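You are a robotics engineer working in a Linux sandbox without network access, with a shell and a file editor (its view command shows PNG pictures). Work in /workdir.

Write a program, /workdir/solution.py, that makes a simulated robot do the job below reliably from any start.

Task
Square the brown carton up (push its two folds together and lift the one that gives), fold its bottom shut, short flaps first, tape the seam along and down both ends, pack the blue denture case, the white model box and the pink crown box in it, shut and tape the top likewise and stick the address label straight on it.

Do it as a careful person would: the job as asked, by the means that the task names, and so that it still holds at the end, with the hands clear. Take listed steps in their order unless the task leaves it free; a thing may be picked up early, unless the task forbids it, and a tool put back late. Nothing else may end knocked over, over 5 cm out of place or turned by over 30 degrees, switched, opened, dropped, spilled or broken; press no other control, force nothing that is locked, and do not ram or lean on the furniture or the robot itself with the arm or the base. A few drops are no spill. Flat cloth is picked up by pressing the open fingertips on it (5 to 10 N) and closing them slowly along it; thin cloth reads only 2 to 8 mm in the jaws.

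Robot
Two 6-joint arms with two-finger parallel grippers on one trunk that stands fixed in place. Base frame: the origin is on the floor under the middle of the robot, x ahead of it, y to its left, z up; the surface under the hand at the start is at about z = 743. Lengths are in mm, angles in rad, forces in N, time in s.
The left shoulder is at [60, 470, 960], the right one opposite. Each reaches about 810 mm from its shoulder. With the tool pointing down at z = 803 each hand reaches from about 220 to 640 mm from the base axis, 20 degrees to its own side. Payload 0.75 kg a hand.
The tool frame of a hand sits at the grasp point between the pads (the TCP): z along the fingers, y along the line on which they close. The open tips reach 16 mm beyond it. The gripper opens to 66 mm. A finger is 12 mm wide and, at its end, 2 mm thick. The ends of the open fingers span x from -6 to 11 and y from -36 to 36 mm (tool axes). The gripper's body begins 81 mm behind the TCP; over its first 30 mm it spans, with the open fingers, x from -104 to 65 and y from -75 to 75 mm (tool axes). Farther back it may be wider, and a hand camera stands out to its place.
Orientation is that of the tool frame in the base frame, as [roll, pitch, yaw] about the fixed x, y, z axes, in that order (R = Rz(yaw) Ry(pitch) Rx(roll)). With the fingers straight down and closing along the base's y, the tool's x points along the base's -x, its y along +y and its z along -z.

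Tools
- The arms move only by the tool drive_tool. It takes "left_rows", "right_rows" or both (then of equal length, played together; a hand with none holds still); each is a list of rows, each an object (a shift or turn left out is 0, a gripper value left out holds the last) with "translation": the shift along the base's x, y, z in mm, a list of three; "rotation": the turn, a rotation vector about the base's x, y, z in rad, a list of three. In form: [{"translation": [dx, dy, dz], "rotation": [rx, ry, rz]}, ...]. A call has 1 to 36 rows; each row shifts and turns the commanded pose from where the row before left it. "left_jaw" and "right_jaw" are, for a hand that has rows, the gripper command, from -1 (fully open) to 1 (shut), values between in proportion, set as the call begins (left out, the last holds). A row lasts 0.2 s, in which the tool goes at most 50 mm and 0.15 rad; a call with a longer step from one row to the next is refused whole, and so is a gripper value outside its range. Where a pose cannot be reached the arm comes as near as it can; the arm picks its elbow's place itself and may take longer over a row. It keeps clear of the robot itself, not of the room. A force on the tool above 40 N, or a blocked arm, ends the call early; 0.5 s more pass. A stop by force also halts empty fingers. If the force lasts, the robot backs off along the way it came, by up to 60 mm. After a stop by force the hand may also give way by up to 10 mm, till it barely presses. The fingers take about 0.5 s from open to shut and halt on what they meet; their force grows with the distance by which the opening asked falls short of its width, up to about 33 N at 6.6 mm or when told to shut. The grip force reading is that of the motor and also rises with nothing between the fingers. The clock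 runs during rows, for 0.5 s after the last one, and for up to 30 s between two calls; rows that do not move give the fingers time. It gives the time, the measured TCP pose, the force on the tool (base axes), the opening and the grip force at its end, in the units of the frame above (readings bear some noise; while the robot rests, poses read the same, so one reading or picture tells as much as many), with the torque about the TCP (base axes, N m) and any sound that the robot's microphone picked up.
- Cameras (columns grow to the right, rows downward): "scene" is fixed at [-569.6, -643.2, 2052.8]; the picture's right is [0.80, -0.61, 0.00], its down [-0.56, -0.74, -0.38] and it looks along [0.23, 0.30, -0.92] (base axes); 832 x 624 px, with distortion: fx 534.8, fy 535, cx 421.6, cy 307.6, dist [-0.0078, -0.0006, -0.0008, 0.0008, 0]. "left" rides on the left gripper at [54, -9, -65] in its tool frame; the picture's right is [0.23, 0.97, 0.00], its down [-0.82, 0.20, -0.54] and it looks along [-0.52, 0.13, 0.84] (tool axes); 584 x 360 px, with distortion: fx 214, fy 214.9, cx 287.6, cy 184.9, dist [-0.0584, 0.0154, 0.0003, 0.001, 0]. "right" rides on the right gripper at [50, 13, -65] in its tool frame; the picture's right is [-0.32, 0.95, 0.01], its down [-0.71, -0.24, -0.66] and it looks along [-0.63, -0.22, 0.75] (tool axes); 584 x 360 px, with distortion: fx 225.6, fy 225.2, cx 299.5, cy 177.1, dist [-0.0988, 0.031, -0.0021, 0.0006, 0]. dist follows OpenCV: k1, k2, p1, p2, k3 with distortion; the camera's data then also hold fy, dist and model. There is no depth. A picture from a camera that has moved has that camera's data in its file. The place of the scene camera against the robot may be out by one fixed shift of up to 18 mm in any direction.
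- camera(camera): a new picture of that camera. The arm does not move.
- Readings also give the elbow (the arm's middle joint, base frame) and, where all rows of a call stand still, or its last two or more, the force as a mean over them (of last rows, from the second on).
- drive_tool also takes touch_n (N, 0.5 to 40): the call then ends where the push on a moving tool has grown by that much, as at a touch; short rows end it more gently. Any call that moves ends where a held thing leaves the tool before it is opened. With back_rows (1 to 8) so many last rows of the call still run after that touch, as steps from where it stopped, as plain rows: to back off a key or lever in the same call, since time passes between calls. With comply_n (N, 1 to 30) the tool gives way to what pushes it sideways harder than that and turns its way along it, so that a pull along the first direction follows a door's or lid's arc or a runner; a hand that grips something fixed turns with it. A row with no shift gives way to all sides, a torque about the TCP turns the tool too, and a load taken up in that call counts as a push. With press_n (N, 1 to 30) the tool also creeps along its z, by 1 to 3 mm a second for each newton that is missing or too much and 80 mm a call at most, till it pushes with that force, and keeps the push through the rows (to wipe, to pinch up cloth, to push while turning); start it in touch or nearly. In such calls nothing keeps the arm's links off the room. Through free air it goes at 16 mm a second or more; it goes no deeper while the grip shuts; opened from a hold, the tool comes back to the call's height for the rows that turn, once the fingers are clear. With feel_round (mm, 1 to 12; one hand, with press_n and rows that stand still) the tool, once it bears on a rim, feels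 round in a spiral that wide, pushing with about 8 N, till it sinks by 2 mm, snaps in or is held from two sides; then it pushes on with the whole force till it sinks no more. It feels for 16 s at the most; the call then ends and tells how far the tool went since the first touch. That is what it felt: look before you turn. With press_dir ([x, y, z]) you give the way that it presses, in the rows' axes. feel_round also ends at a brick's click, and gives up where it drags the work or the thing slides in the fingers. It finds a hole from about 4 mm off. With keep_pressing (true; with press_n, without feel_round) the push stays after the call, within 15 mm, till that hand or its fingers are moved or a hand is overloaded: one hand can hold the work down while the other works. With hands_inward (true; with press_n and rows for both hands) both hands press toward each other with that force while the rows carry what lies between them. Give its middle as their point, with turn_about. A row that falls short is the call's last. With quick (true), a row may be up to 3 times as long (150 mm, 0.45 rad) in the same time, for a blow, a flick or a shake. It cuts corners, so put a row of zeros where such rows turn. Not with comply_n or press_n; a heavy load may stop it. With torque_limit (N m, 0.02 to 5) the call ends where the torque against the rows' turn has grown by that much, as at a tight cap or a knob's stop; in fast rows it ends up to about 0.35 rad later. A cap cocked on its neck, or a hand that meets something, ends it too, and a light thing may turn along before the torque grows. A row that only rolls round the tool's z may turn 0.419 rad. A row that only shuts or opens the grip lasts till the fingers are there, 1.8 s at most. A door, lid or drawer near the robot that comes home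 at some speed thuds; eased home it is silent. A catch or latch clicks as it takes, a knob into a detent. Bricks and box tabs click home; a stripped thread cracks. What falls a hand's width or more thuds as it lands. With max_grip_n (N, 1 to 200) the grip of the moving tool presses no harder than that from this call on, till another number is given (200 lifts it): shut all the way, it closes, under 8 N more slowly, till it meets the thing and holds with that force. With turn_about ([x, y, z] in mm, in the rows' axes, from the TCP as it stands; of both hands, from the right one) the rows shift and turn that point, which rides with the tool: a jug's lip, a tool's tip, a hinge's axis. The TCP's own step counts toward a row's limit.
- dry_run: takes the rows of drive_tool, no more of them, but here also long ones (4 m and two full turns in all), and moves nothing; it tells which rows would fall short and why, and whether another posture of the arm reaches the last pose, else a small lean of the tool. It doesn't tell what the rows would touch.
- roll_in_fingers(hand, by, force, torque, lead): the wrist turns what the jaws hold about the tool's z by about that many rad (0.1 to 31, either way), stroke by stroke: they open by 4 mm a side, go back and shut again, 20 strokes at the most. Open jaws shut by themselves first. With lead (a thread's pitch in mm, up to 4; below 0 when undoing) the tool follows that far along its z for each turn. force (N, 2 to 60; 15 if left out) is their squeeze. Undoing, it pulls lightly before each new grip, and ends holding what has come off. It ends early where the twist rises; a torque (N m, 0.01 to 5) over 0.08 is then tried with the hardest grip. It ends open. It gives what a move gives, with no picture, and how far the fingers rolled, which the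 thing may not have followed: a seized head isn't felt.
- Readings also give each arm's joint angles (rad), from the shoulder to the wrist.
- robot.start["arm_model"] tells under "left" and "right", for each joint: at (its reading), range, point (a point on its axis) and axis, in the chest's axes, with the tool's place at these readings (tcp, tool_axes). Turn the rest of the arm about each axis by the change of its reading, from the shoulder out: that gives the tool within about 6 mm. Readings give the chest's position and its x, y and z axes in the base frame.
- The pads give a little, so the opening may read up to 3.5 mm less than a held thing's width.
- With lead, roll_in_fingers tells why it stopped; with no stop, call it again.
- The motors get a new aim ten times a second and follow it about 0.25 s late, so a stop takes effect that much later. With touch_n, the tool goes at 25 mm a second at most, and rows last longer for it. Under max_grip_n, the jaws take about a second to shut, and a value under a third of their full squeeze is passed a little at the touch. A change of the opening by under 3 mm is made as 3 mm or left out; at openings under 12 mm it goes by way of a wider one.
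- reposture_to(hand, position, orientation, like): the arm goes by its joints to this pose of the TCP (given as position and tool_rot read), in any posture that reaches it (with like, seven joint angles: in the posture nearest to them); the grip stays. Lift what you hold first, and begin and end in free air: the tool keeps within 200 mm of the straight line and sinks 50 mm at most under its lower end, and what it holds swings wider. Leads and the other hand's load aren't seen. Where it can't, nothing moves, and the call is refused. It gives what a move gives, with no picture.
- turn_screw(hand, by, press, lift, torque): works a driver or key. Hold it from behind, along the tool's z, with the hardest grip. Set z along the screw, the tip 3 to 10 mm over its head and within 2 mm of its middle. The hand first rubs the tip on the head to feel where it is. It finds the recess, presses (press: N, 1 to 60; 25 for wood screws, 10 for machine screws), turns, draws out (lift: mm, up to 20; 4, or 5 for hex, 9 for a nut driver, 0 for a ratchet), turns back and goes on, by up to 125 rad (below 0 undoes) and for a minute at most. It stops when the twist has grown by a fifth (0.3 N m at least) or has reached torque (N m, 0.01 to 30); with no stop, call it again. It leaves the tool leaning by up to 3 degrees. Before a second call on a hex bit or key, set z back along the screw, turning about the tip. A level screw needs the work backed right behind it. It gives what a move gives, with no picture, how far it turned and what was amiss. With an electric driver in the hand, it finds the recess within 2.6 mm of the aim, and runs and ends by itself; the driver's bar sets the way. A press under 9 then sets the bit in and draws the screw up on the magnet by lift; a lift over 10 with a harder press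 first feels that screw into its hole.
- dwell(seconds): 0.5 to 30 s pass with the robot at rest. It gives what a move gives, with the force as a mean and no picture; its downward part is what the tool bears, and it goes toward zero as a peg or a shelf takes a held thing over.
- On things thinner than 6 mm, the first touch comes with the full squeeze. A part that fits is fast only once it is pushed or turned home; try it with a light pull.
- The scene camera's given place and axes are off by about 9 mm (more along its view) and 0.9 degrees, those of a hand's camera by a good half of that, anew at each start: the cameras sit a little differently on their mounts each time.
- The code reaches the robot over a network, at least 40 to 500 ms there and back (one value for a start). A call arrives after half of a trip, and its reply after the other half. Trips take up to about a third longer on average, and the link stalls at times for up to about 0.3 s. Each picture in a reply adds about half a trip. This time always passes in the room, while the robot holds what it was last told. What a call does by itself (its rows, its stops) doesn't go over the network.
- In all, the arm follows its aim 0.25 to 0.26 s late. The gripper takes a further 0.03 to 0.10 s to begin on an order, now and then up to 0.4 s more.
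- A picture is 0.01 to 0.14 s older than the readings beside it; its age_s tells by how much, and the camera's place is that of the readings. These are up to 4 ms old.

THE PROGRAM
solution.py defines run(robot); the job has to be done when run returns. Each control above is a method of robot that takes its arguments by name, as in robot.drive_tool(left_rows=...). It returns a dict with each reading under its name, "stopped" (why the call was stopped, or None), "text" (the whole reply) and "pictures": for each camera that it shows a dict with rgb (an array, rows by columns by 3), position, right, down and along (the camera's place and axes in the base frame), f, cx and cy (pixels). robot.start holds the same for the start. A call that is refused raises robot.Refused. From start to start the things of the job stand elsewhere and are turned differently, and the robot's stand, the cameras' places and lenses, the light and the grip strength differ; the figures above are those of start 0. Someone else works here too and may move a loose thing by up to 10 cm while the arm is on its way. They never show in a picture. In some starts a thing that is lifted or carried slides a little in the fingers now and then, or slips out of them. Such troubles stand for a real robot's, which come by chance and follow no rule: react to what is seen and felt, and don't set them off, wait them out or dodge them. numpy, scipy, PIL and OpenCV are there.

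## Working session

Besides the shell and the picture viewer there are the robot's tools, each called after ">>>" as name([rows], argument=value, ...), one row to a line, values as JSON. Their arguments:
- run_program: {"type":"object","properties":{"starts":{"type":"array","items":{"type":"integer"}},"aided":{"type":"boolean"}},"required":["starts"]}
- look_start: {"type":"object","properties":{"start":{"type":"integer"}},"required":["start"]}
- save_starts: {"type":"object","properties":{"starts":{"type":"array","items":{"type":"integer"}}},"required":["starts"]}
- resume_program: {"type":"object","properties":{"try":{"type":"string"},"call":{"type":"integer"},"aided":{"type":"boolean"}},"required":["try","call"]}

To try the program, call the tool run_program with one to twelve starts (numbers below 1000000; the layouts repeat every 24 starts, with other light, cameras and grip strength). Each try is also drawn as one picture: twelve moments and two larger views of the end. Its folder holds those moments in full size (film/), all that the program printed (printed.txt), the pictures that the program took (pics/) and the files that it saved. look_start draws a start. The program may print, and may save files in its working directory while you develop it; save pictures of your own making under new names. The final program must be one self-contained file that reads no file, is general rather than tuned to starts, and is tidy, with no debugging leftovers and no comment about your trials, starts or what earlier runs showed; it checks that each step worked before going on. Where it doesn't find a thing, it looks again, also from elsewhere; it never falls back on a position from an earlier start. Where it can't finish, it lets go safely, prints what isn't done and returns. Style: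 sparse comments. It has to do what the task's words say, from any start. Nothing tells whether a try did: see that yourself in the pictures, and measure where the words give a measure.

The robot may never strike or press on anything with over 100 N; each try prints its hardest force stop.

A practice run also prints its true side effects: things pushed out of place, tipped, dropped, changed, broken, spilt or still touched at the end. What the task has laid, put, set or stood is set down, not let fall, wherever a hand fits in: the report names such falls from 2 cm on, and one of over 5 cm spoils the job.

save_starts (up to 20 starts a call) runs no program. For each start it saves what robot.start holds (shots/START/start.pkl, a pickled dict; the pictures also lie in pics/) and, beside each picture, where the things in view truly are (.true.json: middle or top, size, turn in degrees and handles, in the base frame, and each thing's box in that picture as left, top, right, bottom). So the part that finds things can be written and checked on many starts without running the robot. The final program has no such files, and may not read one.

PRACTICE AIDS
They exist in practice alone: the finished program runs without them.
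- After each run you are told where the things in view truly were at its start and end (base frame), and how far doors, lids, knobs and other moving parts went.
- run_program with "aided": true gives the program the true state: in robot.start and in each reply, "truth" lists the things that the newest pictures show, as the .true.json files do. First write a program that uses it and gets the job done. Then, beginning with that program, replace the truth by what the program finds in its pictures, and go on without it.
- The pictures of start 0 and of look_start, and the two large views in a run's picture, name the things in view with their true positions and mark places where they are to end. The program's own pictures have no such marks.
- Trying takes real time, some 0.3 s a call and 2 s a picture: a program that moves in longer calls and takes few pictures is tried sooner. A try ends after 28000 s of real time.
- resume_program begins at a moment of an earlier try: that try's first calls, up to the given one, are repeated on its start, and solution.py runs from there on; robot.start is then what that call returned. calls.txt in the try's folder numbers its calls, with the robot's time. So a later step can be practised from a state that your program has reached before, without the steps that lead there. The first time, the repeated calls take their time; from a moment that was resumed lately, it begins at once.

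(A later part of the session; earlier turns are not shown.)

```bash
cd /workdir && ls && cat mk.sh
```

```text
__pycache__
an1.py
an2.py
an3.py
dry.py
exp
join.py
last.sh
lay.py
mk.sh
mont.py
old
ortho.py
pics
plot.py
reach1.py
runs
sat.py
shots
solution.py
src
start0
v
#!/bin/sh
cd /workdir; cat src/a_geom.py src/b_arm.py src/z_dev.py exp/h3.py exp/$1.py > solution.py; python3 -m py_compile solution.py
```

```bash
cd /workdir && cat src/a_geom.py src/b_arm.py
```

```text
"""Sets up a flat carton, tapes its bottom, packs three things, tapes its top and labels it."""
import itertools

import cv2
import numpy as np
from scipy import ndimage, sparse
from scipy.sparse.csgraph import connected_components, shortest_path
from scipy.spatial import ConvexHull
from scipy.spatial.distance import cdist
from scipy.spatial.transform import Rotation

rad, deg, norm = np.radians, np.degrees, np.linalg.norm


class Failed(Exception):
    """A step did not work out."""


# ---------------------------------------------------------------- geometry

def vec(*v):
    return np.array(v, float)


EX, EY, UP = np.eye(3)
NONE = np.zeros(3)
CORNERS = vec(*itertools.product((-1, 1), repeat=3))


def unit(v):
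    v = np.asarray(v, float)
    return v / np.maximum(norm(v, axis=-1, keepdims=True), 1e-12)


def sind(a):
    return np.sin(rad(a))


def cosd(a):
    return np.cos(rad(a))


def wrap(a, period=2 * np.pi):
    return (a + period / 2) % period - period / 2


def rx(degrees):
    c, s = cosd(degrees), sind(degrees)
    return np.array([[1, 0, 0], [0, c, -s], [0, s, c]])


def ry(degrees):
    c, s = cosd(degrees), sind(degrees)
    return np.array([[c, 0, s], [0, 1, 0], [-s, 0, c]])


def rz(degrees):
    c, s = cosd(degrees), sind(degrees)
    return np.array([[c, -s, 0], [s, c, 0], [0, 0, 1]])


def turn(v):
    return cv2.Rodrigues(np.asarray(v, float))[0]


def turn_of(R):
    return Rotation.from_matrix(R).as_rotvec()


def heading(v):
    return deg(np.arctan2(v[1], v[0]))


class Pose:
    def __init__(self, p=NONE, R=None):
        self.p = np.array(p, float)
        self.R = np.eye(3) if R is None else R

    def __matmul__(self, other):
        if isinstance(other, Pose):
            return Pose(self.p + self.R @ other.p, self.R @ other.R)
        if isinstance(other, Block):
            return Block(self @ other.pose, other.size)
        return np.asarray(other, float) @ self.R.T + self.p

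    def inv(self):
        return Pose(-self.R.T @ self.p, self.R.T)

    def shifted(self, d):
        return Pose(self.p + d, self.R)

    def raised(self, d):
        return self.shifted(UP * d)

    def ahead(self, d):
        return self.shifted(self.R[:, 2] * d)

    def toward(self, other, t):
        return Pose(self.p + t * (other.p - self.p), turn(t * turn_of(other.R @ self.R.T)) @ self.R)

    def angle_to(self, other):
        return np.arccos(np.clip(((self.R * other.R).sum() - 1) / 2, -1, 1))

    def steps_to(self, other, step, spin):
        return int(max(norm(other.p - self.p) / step, self.angle_to(other) / spin)) + 1

    @property
    def yaw(self):
        return heading(self.R[:, 0])


class Block:
    def __init__(self, pose, size):
        self.pose, self.size = pose, np.array(size, float)

    @property
    def corners(self):
        return self.pose @ (CORNERS * self.size / 2)

    def distance(self, points):
        d = abs((points - self.pose.p) @ self.pose.R) - self.size / 2
        return norm(np.maximum(d, 0), axis=-1) + np.minimum(d.max(-1), 0)


def span(low, high):
    return Block(Pose((vec(*low) + high) / 2), vec(*high) - low)


def clearance(balls, things):
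    """The least gap between each set of balls (rows of x, y, z, radius) and blocks or other balls."""
    balls = np.asarray(balls)
    flat = balls.reshape(-1, 4)
    gaps = [t.distance(flat[:, :3]) if isinstance(t, Block) else (cdist(flat[:, :3], t[:, :3]) - t[:, 3]).min(1, initial=999)
            for t in things]
    return (np.min(gaps, axis=0) - flat[:, 3]).reshape(balls.shape[:-1]).min(-1)


def carried(pose, balls):
    return np.column_stack([pose @ balls[:, :3], balls[:, 3]])


def filled(poses, step=60, spin=0.35):
    """The poses with further ones between them."""
    out = poses[:1]
    for a, b in zip(poses, poses[1:]):
        n = a.steps_to(b, step, spin)
        out += [a.toward(b, i / n) for i in range(1, n)] + [b]
    return out


def pointing(tilt, bearing=0, roll=0):
    """A tool that points down, tilted toward a bearing, with its camera on the lower side unless rolled."""
    return rz(bearing) @ ry(180 - tilt) @ rz(roll)


def tip_at(point, R, across=2.5):
    return Pose(np.asarray(point, float) - R @ vec(across, 0, 16), R)


# ---------------------------------------------------------------- arms

UPPER, FORE, HAND, KINK = 305.85, 300.0, 199.7, 0.196
Q_MIN = vec(-3.05, -1.81, 0.25, -3.05, -1.83, -3.05)
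Q_MAX = vec(3.05, 1.22, 3.0, 3.05, 2.19, 3.05)
FRICTION = rad([0.2, 0.65, 0.48, 0.15, 0.12, 0.3])
STIFFNESS = vec(55, 265, 227, 100, 150, 15) * 1000
OPEN = 66.0
CAMERA = vec(52, 0, -65)
FINGER = vec((2, 2, 11, 5), (1, 4, 0, 8), (-1, 7, -15, 12), (-12, 11, -35, 13), (6, 11, -35, 13), (-20, 13, -55, 14),
             (8, 13, -55, 14))
PALM = vec(*[(-7, y, -86, 21) for y in range(-56, 57, 28)], (0, 0, -115, 26), (0, 0, -148, 42), (0, 0, -200, 33),
           (52, 0, -78, 18), (-88, 0, -113, 28), (-50, 0, -118, 14))
NO_LOAD = np.zeros((0, 4))


class Arm:
    """One arm. Poses and joints are true ones: the readings plus the calibrated joint offsets."""

    def __init__(self, name, reading):
        self.name = name
        self.side = 1 if name == 'left' else -1
        self.shoulder = vec(60, 470 * self.side, 960)
        self.signs = vec(-self.side, 1, 1, -self.side, 1, -self.side)
        self.offset, self.eye = np.zeros(6), Pose()
        self.gap, self.load, self.weight = OPEN, NO_LOAD, 0
        self.read(reading)
        self.restart()
        self.aim = self.fk(self.q - self.sag(self.q))

    def chain(self, q):
        a = deg(q)
        base = rz(a[0])
        elbow = self.shoulder + base @ vec(np.sin(q[1] + KINK), 0, np.cos(q[1] + KINK)) * UPPER
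        fore = base @ ry(a[1] + a[2]) @ rz(a[3])
        wrist = elbow + fore[:, 2] * FORE
        R = fore @ ry(a[4]) @ rz(a[5])
        points = np.array([self.shoulder, self.shoulder, elbow, wrist, wrist, wrist])
        hinges = np.array([UP, base[:, 1], base[:, 1], fore[:, 2], fore[:, 1], R[:, 2]])
        return Pose(wrist + R[:, 2] * HAND, R), points, hinges

    def fk(self, q):
        return self.chain(q)[0]

    def ik(self, pose, near=None):
        w = pose.p - pose.R[:, 2] * HAND - self.shoulder
        c = (w @ w - UPPER ** 2 - FORE ** 2) / (2 * UPPER * FORE)
        bend = np.arccos(min(max(c, -1), 1)) - max(c - 1, 0)
        lean = np.arctan2(np.hypot(w[0], w[1]), w[2]) - np.arctan2(FORE * np.sin(bend), UPPER + FORE * np.cos(bend))
        waist = np.arctan2(w[1], w[0])
        M = (rz(deg(waist)) @ ry(deg(lean + bend))).T @ pose.R
        both = [vec(waist, lean - KINK, bend + KINK, np.arctan2(s * M[1, 2], s * M[0, 2]),
                    s * np.arccos(min(max(M[2, 2], -1), 1)), np.arctan2(s * M[2, 1], -s * M[2, 0])) for s in (1, -1)]
        if near is None:
            return both
        return min((near + wrap(q - near) for q in both), key=lambda q: norm(q - near))

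    def room(self, q):
        """The least distance of a joint from its limit, or of the hand from the forearm."""
        folded = max(1.85 - abs(q[4]), np.cos(q[5]) * np.sign(q[4]) + 0.5)
        return min((q - self.offset - Q_MIN).min(), (Q_MAX - q + self.offset).min(), folded)

    def balls(self, q, gap=None):
        pose, points, _ = self.chain(q)
        finger = FINGER + vec(0, (max(self.gap, self.width) if gap is None else gap) / 2, 0, 0)
        upper = points[1] + np.arange(4)[:, None] / 4 * (points[2] - points[1])
        fore = points[2] + np.arange(8)[:, None] / 7 * (points[3] - points[2])
        return np.vstack([carried(pose, np.vstack([finger, finger * vec(1, -1, 1, 1), PALM, self.load])),
                          np.column_stack([np.vstack([upper, fore]), np.full(12, 33)])])

    def plan(self, poses, things=(), gap=None):
        """The better way through the poses: its margin (mm) to things, limits and wrist flips, and its postures."""
        poses = filled(poses)
        allowed = [2.5 * a.angle_to(b) + norm(b.p - a.p) / 150 for a, b in zip(poses, poses[1:])]
        found = []
        for q in self.ik(poses[0]):
            track = [q]
            for pose in poses[1:]:
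                track.append(self.ik(pose, track[-1]))
            flip = (abs(np.diff(track, axis=0))[:, 3] - allowed).max(initial=0)
            margin = min(100 * min(map(self.room, track)), 40 - 60 * flip)
            found.append((min(margin, 25) - norm(q - self.goal_q), margin, track))
        _, margin, track = max(found, key=lambda f: f[0])
        if margin <= 0:
            return margin - 100, track
        if things:
            margin = min(margin, clearance([self.balls(q, gap) for q in track], things).min())
        return margin, track

    def sag(self, q):
        pose, points, hinges = self.chain(q)
        hand = pose.R[:, 2] - 0.12 * pose.R[:, 0]
        fore = hand + hinges[3]
        levers = np.array([hand, fore + 2.4 * unit(points[2] - points[1]), fore, hand, hand, hand])
        return rad(vec(0, 0.42, 0.42, 0.47, 0.2, 0.6)) * (np.cross(UP, levers) * hinges).sum(1)

    def give(self, q, force):
        pose, points, hinges = self.chain(q)
        return np.cross(hinges, pose.p - points) @ force / STIFFNESS

    def softness(self, way):
        return (self.fk(self.goal_q + self.give(self.goal_q, way)).p - self.goal.p) @ way

    def read(self, reading):
        get = lambda key: np.array(reading[f'{self.name}_{key}'], float)
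        self.raw = Pose(get('position'), Rotation.from_euler('xyz', get('tool_rot')).as_matrix())
        self.raw_q = np.delete(get('joint angles'), 2) * self.signs
        self.force, self.width = get('wrist_force'), float(get('grip_width'))

    @property
    def q(self):
        return self.raw_q + self.offset

    @property
    def pose(self):
        return self.fk(self.q) @ self.fk(self.raw_q).inv() @ self.raw

    @property
    def goal(self):
        return self.fk(self.goal_q)

    @property
    def lag(self):
        return self.goal.p - self.pose.p

    def restart(self):
        self.aim, self.goal_q = self.raw, self.q
        self.way, self.trim, self.push = np.zeros(6), np.zeros(6), NONE

    def want(self, q, push):
        """The command that brings the joints to q, with allowance for sag, friction and the wanted push."""
        step = q - self.goal_q
        self.way = np.clip(self.way + (step + self.give(q, push - self.push)) / rad(0.15), -1, 1)
        self.trim *= np.exp(-norm(step[:3]) / 0.6)
        self.goal_q, self.push = q, push
        extra = self.way * FRICTION + self.trim + self.give(q, push + UP * self.weight) - self.sag(q)
        return np.clip(q - self.offset + extra, Q_MIN - 0.02, Q_MAX + 0.02)

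    def row(self, q, push):
        aim = self.fk(self.want(q, push))
        shift, spin = aim.p - self.aim.p, turn_of(aim.R @ self.aim.R.T)
        part = min(1, 49.5 / max(norm(shift), 1e-9), 0.148 / max(norm(spin), 1e-9))
        self.aim = self.aim.toward(aim, part)
        return {'translation': (shift * part).tolist(), 'rotation': (spin * part).tolist()}

    def correct(self):
        miss = self.goal_q - self.q
        far = abs(miss) > rad(vec(0.07, 0.07, 0.1, 0.15, 0.15, 0.4))
        way = np.where(far, np.sign(miss), self.way)
        self.trim += np.where(far, np.clip(miss, -0.05, 0.05), 0) - 0.15 * (way - self.way) * FRICTION
        self.way = way


def between(a, b, fine=1.0):
    """Postures from a (left out) to b, a row apart."""
    d = abs(b - a)
    rows = int(fine * max(d @ vec(600, 600, 450, 150, 200, 0) / 55, d.sum() / 0.2, d.max() / 0.12)) + 1
    return list(np.linspace(a, b, rows + 1)[1:])


class Rig:
    """Moves the two arms and keeps them clear of the known things."""

    def __init__(self, robot):
        self.robot = robot
        self.left, self.right = self.arms = [Arm(name, robot.start) for name in ('left', 'right')]
        self.stopped, self.heard = None, ''
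        self.things = {'stand': [span((-200, -600, 0), (155, 600, 833))]}

    def other(self, arm):
        return self.right if arm is self.left else self.left

    def around(self, *but):
        return [thing for name, things in self.things.items() if name not in but for thing in things]

    def play(self, tracks, pushes=None, gaps=None, hold=0, **options):
        """Runs the arms along lists of postures. Tells whether they got through."""
        pushes, gaps = pushes or {}, gaps or {}
        arms = [a for a in self.arms if a in tracks or a in gaps or a in pushes]
        rows = max([len(t) for t in tracks.values()] + [1]) + hold
        for arm, gap in gaps.items():
            arm.gap = gap
            options[arm.name + '_jaw'] = float(np.clip(1 - 2 * gap / OPEN, -1, 1))
        before = {a: a.push for a in arms}
        for first in range(0, rows, 36):
            for arm in arms:
                track = tracks.get(arm) or [arm.goal_q]
                change = pushes.get(arm, before[arm]) - before[arm]
                options[arm.name + '_rows'] = [
                    arm.row(track[min(i, len(track) - 1)], before[arm] + change * min(1, (i + 1) / min(3, rows)))
                    for i in range(first, min(first + 36, rows))]
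            if not self.note(self.robot.drive_tool(**options), arms):
                return False
        return True

    def note(self, reply, moved):
        self.stopped = reply['stopped'] or ('out of reach' if 'out of reach' in reply['text'] else None)
        self.heard += ''.join(line for line in reply['text'].splitlines() if line.startswith('heard'))
        for arm in self.arms:
            arm.read(reply)
        if self.stopped:
            for arm in moved:
                arm.restart()
        return not self.stopped

    def move(self, ways, step=35, spin=0.11, **options):
        """Takes each arm along straight lines through its poses, in step with the other."""
        ways = {a: [a.goal] + (w if isinstance(w, list) else [w]) for a, w in ways.items()}
        tracks = {a: [] for a in ways}
        for leg in range(1, max(len(w) for w in ways.values())):
            ends = {a: w[leg - 1:leg + 1] for a, w in ways.items() if leg < len(w)}
            rows = max(a.steps_to(b, step, spin) for a, b in ends.values())
            for (arm, (a, b)), i in itertools.product(ends.items(), range(rows)):
                last = (tracks[arm] or [arm.goal_q])[-1]
                q = arm.ik(a.toward(b, (i + 1) / rows), last)
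                if arm.room(q) < min(-0.04, arm.room(last)):
                    raise Failed(f'the {arm.name} arm does not reach {b.p.round()}')
                tracks[arm].append(q)
        return self.play(tracks, **options)

    def route(self, arm, goal):
        """A chain of postures to the goal that stays clear of the things and of the other arm."""
        things = self.around() + [self.other(arm).balls(self.other(arm).q)]
        ends = [arm.goal_q, goal]
        at_ends = clearance([arm.balls(q) for q in ends], things)

        def free(qs):
            need = np.minimum((at_ends - 3 + 40 * cdist(qs, ends)).min(1), 18)
            return (clearance([arm.balls(q) for q in qs], things) > need).all() and min(map(arm.room, qs)) > -0.1

        if free(between(*ends, 2)):
            return ends
        random = np.random.default_rng(0)
        nodes = [arm.ik(arm.fk(q).ahead(-back).raised(up), q)
                 for q in ends for back, up in ((0, 70), (0, 160), (70, 0), (70, 90))]
        nodes += [q - vec(0, up, 0, 0, 0, 0) for q in ends + [sum(ends) / 2] for up in (0.15, 0.4)]
        for spread in (0, 0.25, 0.6):
            nodes += [q + spread * (random.normal(size=6) - vec(0, 1, 0, 0, 0, 0)) for q in np.linspace(*ends, 25) if spread]
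            usable = ends + [q for q in nodes if free([q])]
            cost, sound = cdist(usable, usable, w=vec(4, 4, 3, 1, 1, 0.5)) + 0.2, set()
            while (before := shortest_path(cost, indices=0, return_predecessors=True)[1])[1] >= 0:
                chain = [1]
                while chain[0]:
                    chain.insert(0, before[chain[0]])
                for i, j in zip(chain, chain[1:]):
                    if (i, j) not in sound and not free(between(usable[i], usable[j], 2)):
                        cost[i, j] = cost[j, i] = np.inf
                        break
                    sound.add((i, j))
                else:
                    return [usable[i] for i in chain]
        raise Failed(f'no free way for the {arm.name} arm')

    def hop(self, arm, q, splits=3):
        """Takes the arm by its joints through postures with a straight wrist."""
        start = arm.goal_q
        want = arm.want(q, NONE)
        aim = arm.fk(want)
        try:
            reply = self.robot.reposture_to(hand=arm.name, position=aim.p.tolist(),
                                            orientation=Rotation.from_matrix(aim.R).as_euler('xyz').tolist(),
                                            like=np.insert(want * arm.signs, 2, 0).tolist())
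        except self.robot.Refused:
            arm.goal_q = start
            if not splits:
                return self.play({arm: between(start, q)})
            return self.hop(arm, (start + q) / 2, splits - 1) and self.hop(arm, q, splits - 1)
        arm.aim = aim
        return self.note(reply, [arm])

    def go(self, arm, goal, gap=None):
        """Takes an arm through free air to a posture."""
        gaps = {} if gap in (None, arm.gap) else {arm: gap}
        arm.gap = gaps.get(arm, arm.gap)
        for _ in range(3):
            chain = self.route(arm, goal)
            track = chain[:1] + [q for a, b in zip(chain, chain[1:]) for q in between(a, b)]
            for straight, group in itertools.groupby(zip(track, track[1:]), lambda s: min(abs(s[0][4]), abs(s[1][4])) < 0.2):
                part = [b for _, b in group]
                if straight:
                    stops = [q for q in part[:-1] if any(np.allclose(q, c) for c in chain)] + part[-1:]
                    through = (not gaps or self.jaws(gaps)) and all(self.hop(arm, q) for q in stops)
                else:
                    through = self.play({arm: part}, pushes={arm: NONE}, gaps=gaps, hold=3 * (bool(gaps) and len(part) < 4))
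                gaps = {}
                if not through:
                    break
            if norm(arm.pose.p - arm.fk(goal).p) < 25 and abs(arm.q - goal).max() < 0.8 and not self.stopped:
                return
        raise Failed(f'the {arm.name} arm was held up on its way')

    def reach(self, ways, gap=None):
        """Takes each arm to the first of its poses, in a posture that suits the others."""
        plans = {arm: arm.plan(poses) for arm, poses in ways.items()}
        for arm, (_, track) in plans.items():
            if min(map(arm.room, track)) < -0.03:
                raise Failed(f'the work is out of reach of the {arm.name} arm')
        for arm, (_, track) in plans.items():
            self.go(arm, track[0], gap)

    def settle(self, *arms, within=1.2, tries=3):
        for _ in range(tries):
            off = [a for a in arms if norm(a.lag) > within or a.pose.angle_to(a.goal) > 0.01 * within]
            if not off:
                break
            for arm in off:
                arm.correct()
            self.play({a: [a.goal_q] for a in off})

    def jaws(self, gaps, hold=3, **options):
        return self.play({}, gaps=gaps, hold=hold, **options)

    def press(self, pushes, hold=2):
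        return self.play({}, pushes=pushes, hold=hold)
```

```bash
cd /workdir && cat src/c_view.py src/z_dev.py; cat lay.py; cat dry.py
```

```text
# ---------------------------------------------------------------- cameras

class View:
    """An undistorted picture from a hand's camera, with the parts that the robot covers masked."""

    def __init__(self, rig, arm, picture):
        self.arm, self.q = arm, arm.raw_q
        R = Rotation.from_matrix(np.column_stack([picture[k] for k in ('right', 'down', 'along')])).as_matrix()
        self.mount = arm.fk(self.q).inv() @ Pose(picture['position'], R)
        self.focus, self.centre = vec(picture['f'], picture.get('fy', picture['f'])), vec(picture['cx'], picture['cy'])
        K = np.vstack([np.column_stack([np.diag(self.focus), self.centre]), UP])
        rgb = np.asarray(picture['rgb'], np.uint8)
        self.size = rgb.shape[1::-1]
        grid = cv2.initUndistortRectifyMap(K, vec(*picture.get('dist', np.zeros(5))), None, K, self.size, cv2.CV_32FC2)[0]
        self.rgb = cv2.remap(rgb, grid, None, cv2.INTER_CUBIC, borderMode=cv2.BORDER_REPLICATE)
        self.place()
        self.clear = np.zeros(rgb.shape[:2], np.uint8)
        self.clear[3:-3, 3:-3] = 1
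        tip, root = (vec(*itertools.product(*ranges)) for ranges in (((-8, 13), (-2, 5), (18,)), ((-38, 25), (-2, 27), (-50,))))
        for side in (-1, 1):
            finger = (np.linspace(tip, root, 12).reshape(-1, 3) + EY * arm.width / 2) * vec(1, side, 1)
            pixels, depth = self.project(arm.pose @ finger)
            cv2.fillConvexPoly(self.clear, cv2.convexHull(pixels[depth > 8].astype(np.int32)), 0)
        balls = rig.other(arm).balls(rig.other(arm).q)
        balls = np.delete(balls, np.arange(len(rig.other(arm).load)) + 2 * len(FINGER) + len(PALM), 0)
        for pixel, depth, radius in zip(*self.project(balls[:, :3]), balls[:, 3]):
            if depth > radius + 20:
                cv2.circle(self.clear, tuple(map(int, pixel)), int(1.25 * radius * self.focus[0] / depth), 0, -1)

    def place(self):
        self.pose = self.arm.fk(self.q + self.arm.offset) @ self.mount @ self.arm.eye

    def project(self, points):
        c = (points - self.pose.p) @ self.pose.R
        return c[..., :2] / np.maximum(c[..., 2:], 1e-2) * self.focus + self.centre, c[..., 2]


def tie_points(views):
    """Points that three or more views share, and rows of view, point and normalised picture position."""
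    sift, found = cv2.SIFT_create(900, contrastThreshold=0.012, enable_precise_upscale=True), []
    for view in views:
        keys, marks = sift.detectAndCompute(cv2.cvtColor(view.rgb, cv2.COLOR_RGB2GRAY), cv2.erode(view.clear, np.ones((9, 9))))
        marks = np.zeros((0, 128)) if marks is None else np.sqrt(marks / marks.sum(1, keepdims=True))
        uv = (np.reshape([k.pt for k in keys], (-1, 2)) - view.centre) / view.focus
        found.append((uv, marks, unit(np.column_stack([uv, np.ones(len(uv))])) @ view.pose.R.T))
    uv, marks, rays = zip(*found)
    first, links = np.cumsum([0] + [len(u) for u in uv]), [np.zeros((0, 2), int)]
    for i, j in itertools.combinations([i for i in range(len(views)) if len(uv[i]) > 15], 2):
        normals = unit(np.cross(rays[i], views[i].pose.p - views[j].pose.p))
        alike = marks[i] @ marks[j].T * (abs(normals @ rays[j].T) < 0.15)
        mate = alike.argmax(1)
        second, best = np.sqrt(np.maximum(2 - 2 * np.partition(alike, -2)[:, -2:], 0)).T
        own = np.flatnonzero((best < 0.78 * second) & (best < 0.5) & (alike.argmax(0)[mate] == np.arange(len(mate))))
        if len(own) >= 14:
            agree = cv2.findEssentialMat(uv[i][own], uv[j][mate[own]], np.eye(3), cv2.RANSAC, 0.999, 1 / 220)[1]
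            if agree is not None and agree.sum() >= 13:
                links.append(np.column_stack([own + first[i], mate[own] + first[j]])[agree.ravel() > 0])
    links, uv, rays = np.vstack(links), np.vstack(uv), np.vstack(rays)
    group = connected_components(sparse.coo_matrix((np.ones(len(links)), links.T), (len(uv),) * 2), directed=False)[1]
    camera = np.repeat(np.arange(len(views)), np.diff(first))
    origins = np.array([v.pose.p for v in views])[camera]
    points, seen = [], []
    for label in np.flatnonzero(np.bincount(group) >= 3):
        own = np.flatnonzero(group == label)
        across = np.eye(3) - rays[own, :, None] * rays[own, None]
        point = np.linalg.lstsq(across.sum(0), np.einsum('nij,nj->i', across, origins[own]), rcond=None)[0]
        sight = point - origins[own]
        if len(set(camera[own])) >= 0.8 * len(own) and (unit(sight) * rays[own]).sum(1).min() > np.cos(0.14) \
                and 100 < norm(sight, axis=1).min() < 1000:
            seen += [(camera[i], len(points), *uv[i]) for i in own]
            points.append(point)
    return np.reshape(points, (-1, 3)), np.reshape(seen, (-1, 4))


def calibrate(arms, views):
    """Finds the joint offsets and the cameras' seats by bundle adjustment. Returns the points that fit well."""
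    points, seen = tie_points(views)
    if len(points) < 40:
        raise Failed('the pictures share too little to calibrate the arms')
    camera, point = seen[:, :2].T.astype(int)
    spread = np.concatenate([rad([0.7, 0.4, 0.4, 1.8, 1.3, 2.4]), [3] * 3, rad([0.3] * 3)])

    def cameras(x):
        for arm, v in zip(arms, x.reshape(2, -1) * spread):
            arm.offset, arm.eye = v[:6], Pose(v[6:9], turn(v[9:]))
        for view in views:
            view.place()
        return np.array([v.pose.p for v in views]), np.array([v.pose.R for v in views])

    def blocks(values, columns, count):
        shape = (values.shape[1] * len(values), values.shape[2] * count)
        return sparse.bsr_matrix((values, columns, np.arange(len(values) + 1)), shape=shape).tocsr()

    before, x = [a.offset for a in arms], np.zeros(24)
    for k in range(18):
        moved = [cameras(x + d) for d in np.eye(24) * 1e-3]
        C, R = cameras(x)
        D = np.array([np.hstack([c - C, turn_of(r @ R.transpose(0, 2, 1))]).ravel() for c, r in moved]).T * 1e3
        sight = points[point] - C[camera]
        local = np.einsum('nij,ni->nj', R[camera], sight)
        uv = local[:, :2] / local[:, 2:]
        miss = (uv - seen[:, 2:]) * 220
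        weight = 1 / np.hypot(max(0.5, 12 * 0.65 ** k), norm(miss, axis=1))
        P = np.concatenate([np.tile(np.eye(2), (len(uv), 1, 1)), -uv[:, :, None]], 2)
        P = P * (220 * weight / local[:, 2])[:, None, None] @ R[camera].transpose(0, 2, 1)
        Jc = blocks(np.concatenate([-P, np.cross(P, sight[:, None])], 2), camera, len(views))
        Jp = blocks(P, point, len(points))
        V = np.tile(np.eye(3) * 1e-4, (len(points), 1, 1))
        np.add.at(V, point, P.transpose(0, 2, 1) @ P)
        doubt = np.linalg.inv(V)
        V, W, r = blocks(doubt, np.arange(len(points)), len(points)), Jc.T @ Jp, (miss * weight[:, None]).ravel()
        H = D.T @ (Jc.T @ Jc - W @ V @ W.T).toarray() @ D + np.eye(24)
        step = -np.linalg.solve(H, D.T @ (Jc.T @ r - W @ (V @ (Jp.T @ r))) + x)
        x += step
        points -= (V @ (Jp.T @ r + W.T @ (D @ step))).reshape(-1, 3)
    cameras(x)
    for arm, offset in zip(arms, before):
        arm.goal_q = arm.goal_q + arm.offset - offset
    return points[(np.bincount(point, norm(miss, axis=1) < 1) >= 3) & (np.trace(doubt, axis1=1, axis2=2) < 60)]


def looking(target, bearing, slope, distance, roll=0):
    """A tool pose whose camera sees the target past the fingers."""
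    R = pointing(90 - slope, bearing, roll)
    return Pose(target - R[:, 2] * distance, R @ ry(18)) @ Pose(-CAMERA)


import pickle, time, os, sys, traceback
np.set_printoptions(precision=1, suppress=True, linewidth=170)
class Spy:
    def __init__(s, robot, n=0, T=None):
        s.r = robot; s.start = robot.start; s.Refused = robot.Refused; s.n = n; s.T = T or {}; s.now = {}; s.t0 = time.time()
        s.note(robot.start); s.last = robot.start; s.file = open('log.txt', 'w')
    def note(s, o):
        if o.get('truth') is not None:
            s.now = {t['name']: t for t in o['truth']}; s.T.update(s.now)
    def log(s, *a): print('#%d' % s.n, *a, file=s.file, flush=True)
    def __getattr__(s, name):
        if name.startswith('__'): raise AttributeError(name)
        def f(**kw):
            s.n += 1
            try: o = getattr(s.r, name)(**kw)
            except s.Refused as e:
                s.log('REFUSED', name, e); raise
            s.note(o)
            if name in ('drive_tool', 'reposture_to'):
                s.last = o
                extra = [l for l in o['text'].split('\n') if l and not l.startswith(('left_', 'right_', 'left joints', 'right joints', 'chest', 'time', 'stops so far'))]
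                if extra: s.log('  ', ' | '.join(extra)[:200])
            return o
        return f
    def state(s):
        out = []
        for n, t in s.now.items():
            if 'carton' in n and 'leaflet' not in n and 'inside' not in n and t.get('size', [0])[0] < 250:
                n = ''.join('k' if w == 'back' else w[0] for w in n.split()[2:] if w != 'flap') or 'C'
                if n in ('kw', 'rw') or abs(t.get('now', 9)) < 2: continue
                out.append('%s=%d' % (n, t['now']) if 'now' in t else '%s=%s y%d t%d' % (n, [int(v) for v in t['centre']], t['yaw'], t['tilt']))
        return ' '.join(sorted(out))
import json,glob,sys,pickle,numpy as np
from PIL import Image,ImageDraw
def things(s):
    T={}
    for f in glob.glob(f'shots/{s}/pics/*.true.json'):
        for t in json.load(open(f))['things']: T[t['name']]=t
    return T
if __name__=='__main__':
    ss=eval(sys.argv[1]); W,H=330,215;k=.25;cols=5
    M=Image.new('RGB',(W*cols,H*((len(ss)+cols-1)//cols)),'white');d=ImageDraw.Draw(M)
    for i,s in enumerate(ss):
        ox,oy=(i%cols)*W,(i//cols)*H
        P=lambda x,y:(ox+W/2-(y+50)*k,oy+H-5-(x-40)*k)
        d.rectangle([ox,oy,ox+W,oy+H],outline='gray');d.text((ox+3,oy+3),str(s),fill='black')
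        for y in(470,-470): d.ellipse([*P(75,y+15),*P(45,y-15)],fill='black')
        d.line([P(155,550),P(155,-550)],fill='black');d.line([P(100,0),P(800,0)],fill='#ccc');d.line([P(400,500),P(400,-500)],fill='#ccc')
        for n,t in things(s).items():
            if 'size' not in t or 'centre' not in t: continue
            c=np.array(t['centre'][:2]);a=np.radians(t.get('yaw',0));u=np.array([np.cos(a),np.sin(a)]);v=np.array([-u[1],u[0]]);sx,sy=t['size'][:2]
            col={'brown carton':'brown','blue denture case':'blue','white model box':'green','pink crown box':'magenta','address label':'black','red tape gun':'red'}.get(n,'#aaa')
            if n=='brown carton':
                c=c+70*u;sx=340
                d.polygon([P(*(c+u*a_*sx/2+v*b_*231/2)) for a_,b_ in((1,1),(1,-1),(-1,-1),(-1,1))],outline=col)
            if abs(c[1]+50)>640 or c[0]>880: continue
            if 'leaflet' in n: sy=sy*abs(np.cos(np.radians(t.get('tilt',0))))
            d.polygon([P(*(c+u*a_*sx/2+v*b_*sy/2)) for a_,b_ in((1,1),(1,-1),(-1,-1),(-1,1))],outline=col)
    M.save('v/a.png')
"""kinematic dry run of solution.py (experiments)"""
import pickle,runpy,sys,os,numpy as np
os.chdir('/tmp')
g={}; exec(compile(open('/workdir/solution.py').read(),'solution.py','exec'),g)
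class Fake:
    Refused=Exception
    start=pickle.load(open('/workdir/shots/3/start.pkl','rb'))
    def camera(s,**k): return {}
    def dwell(s,**k): return {}
def play(self,tracks,pushes=None,gaps=None,hold=0,**o):
    n=max([len(t) for t in tracks.values()]+[0]); at=lambda a,i:(tracks.get(a) or [a.goal_q])[min(i,len(tracks.get(a) or [0])-1)]
    for a,v in (gaps or {}).items(): a.gap=v
    cl=[g['clearance'](self.left.balls(at(self.left,i)),[self.right.balls(at(self.right,i))]) for i in range(n)]
    if cl and min(cl)<12: print('    arms %.0f at %d/%d'%(min(cl),np.argmin(cl),n),[f.lineno for f in __import__('traceback').extract_stack()[1:-1]])
    for a,t in tracks.items():
        r=[a.room(q) for q in t]; i=int(np.argmin(r)); j=abs(np.diff([a.goal_q]+t,axis=0)).max()
        if r[i]<.12 or j>.3 or '-v' in sys.argv: print('   ',a.name,'room %.2f jump %.2f'%(r[i],j),np.degrees(t[i]).round(),'end',np.degrees(t[-1]).round())
        a.goal_q=t[-1]; a.raw_q=t[-1]-a.offset; a.raw=a.fk(a.raw_q)
    return True
g['Rig'].play=play
g['Rig'].swing=lambda s,goals,gaps=None:play(s,{a:list(np.linspace(a.goal_q,q,40)) for a,q in goals.items()},gaps=gaps)
if '-s' not in sys.argv: g['st']=lambda *a:None
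g['gs']=g['sf']=lambda *a:None; g['gb']=lambda *a:90
g['run'](Fake())
```

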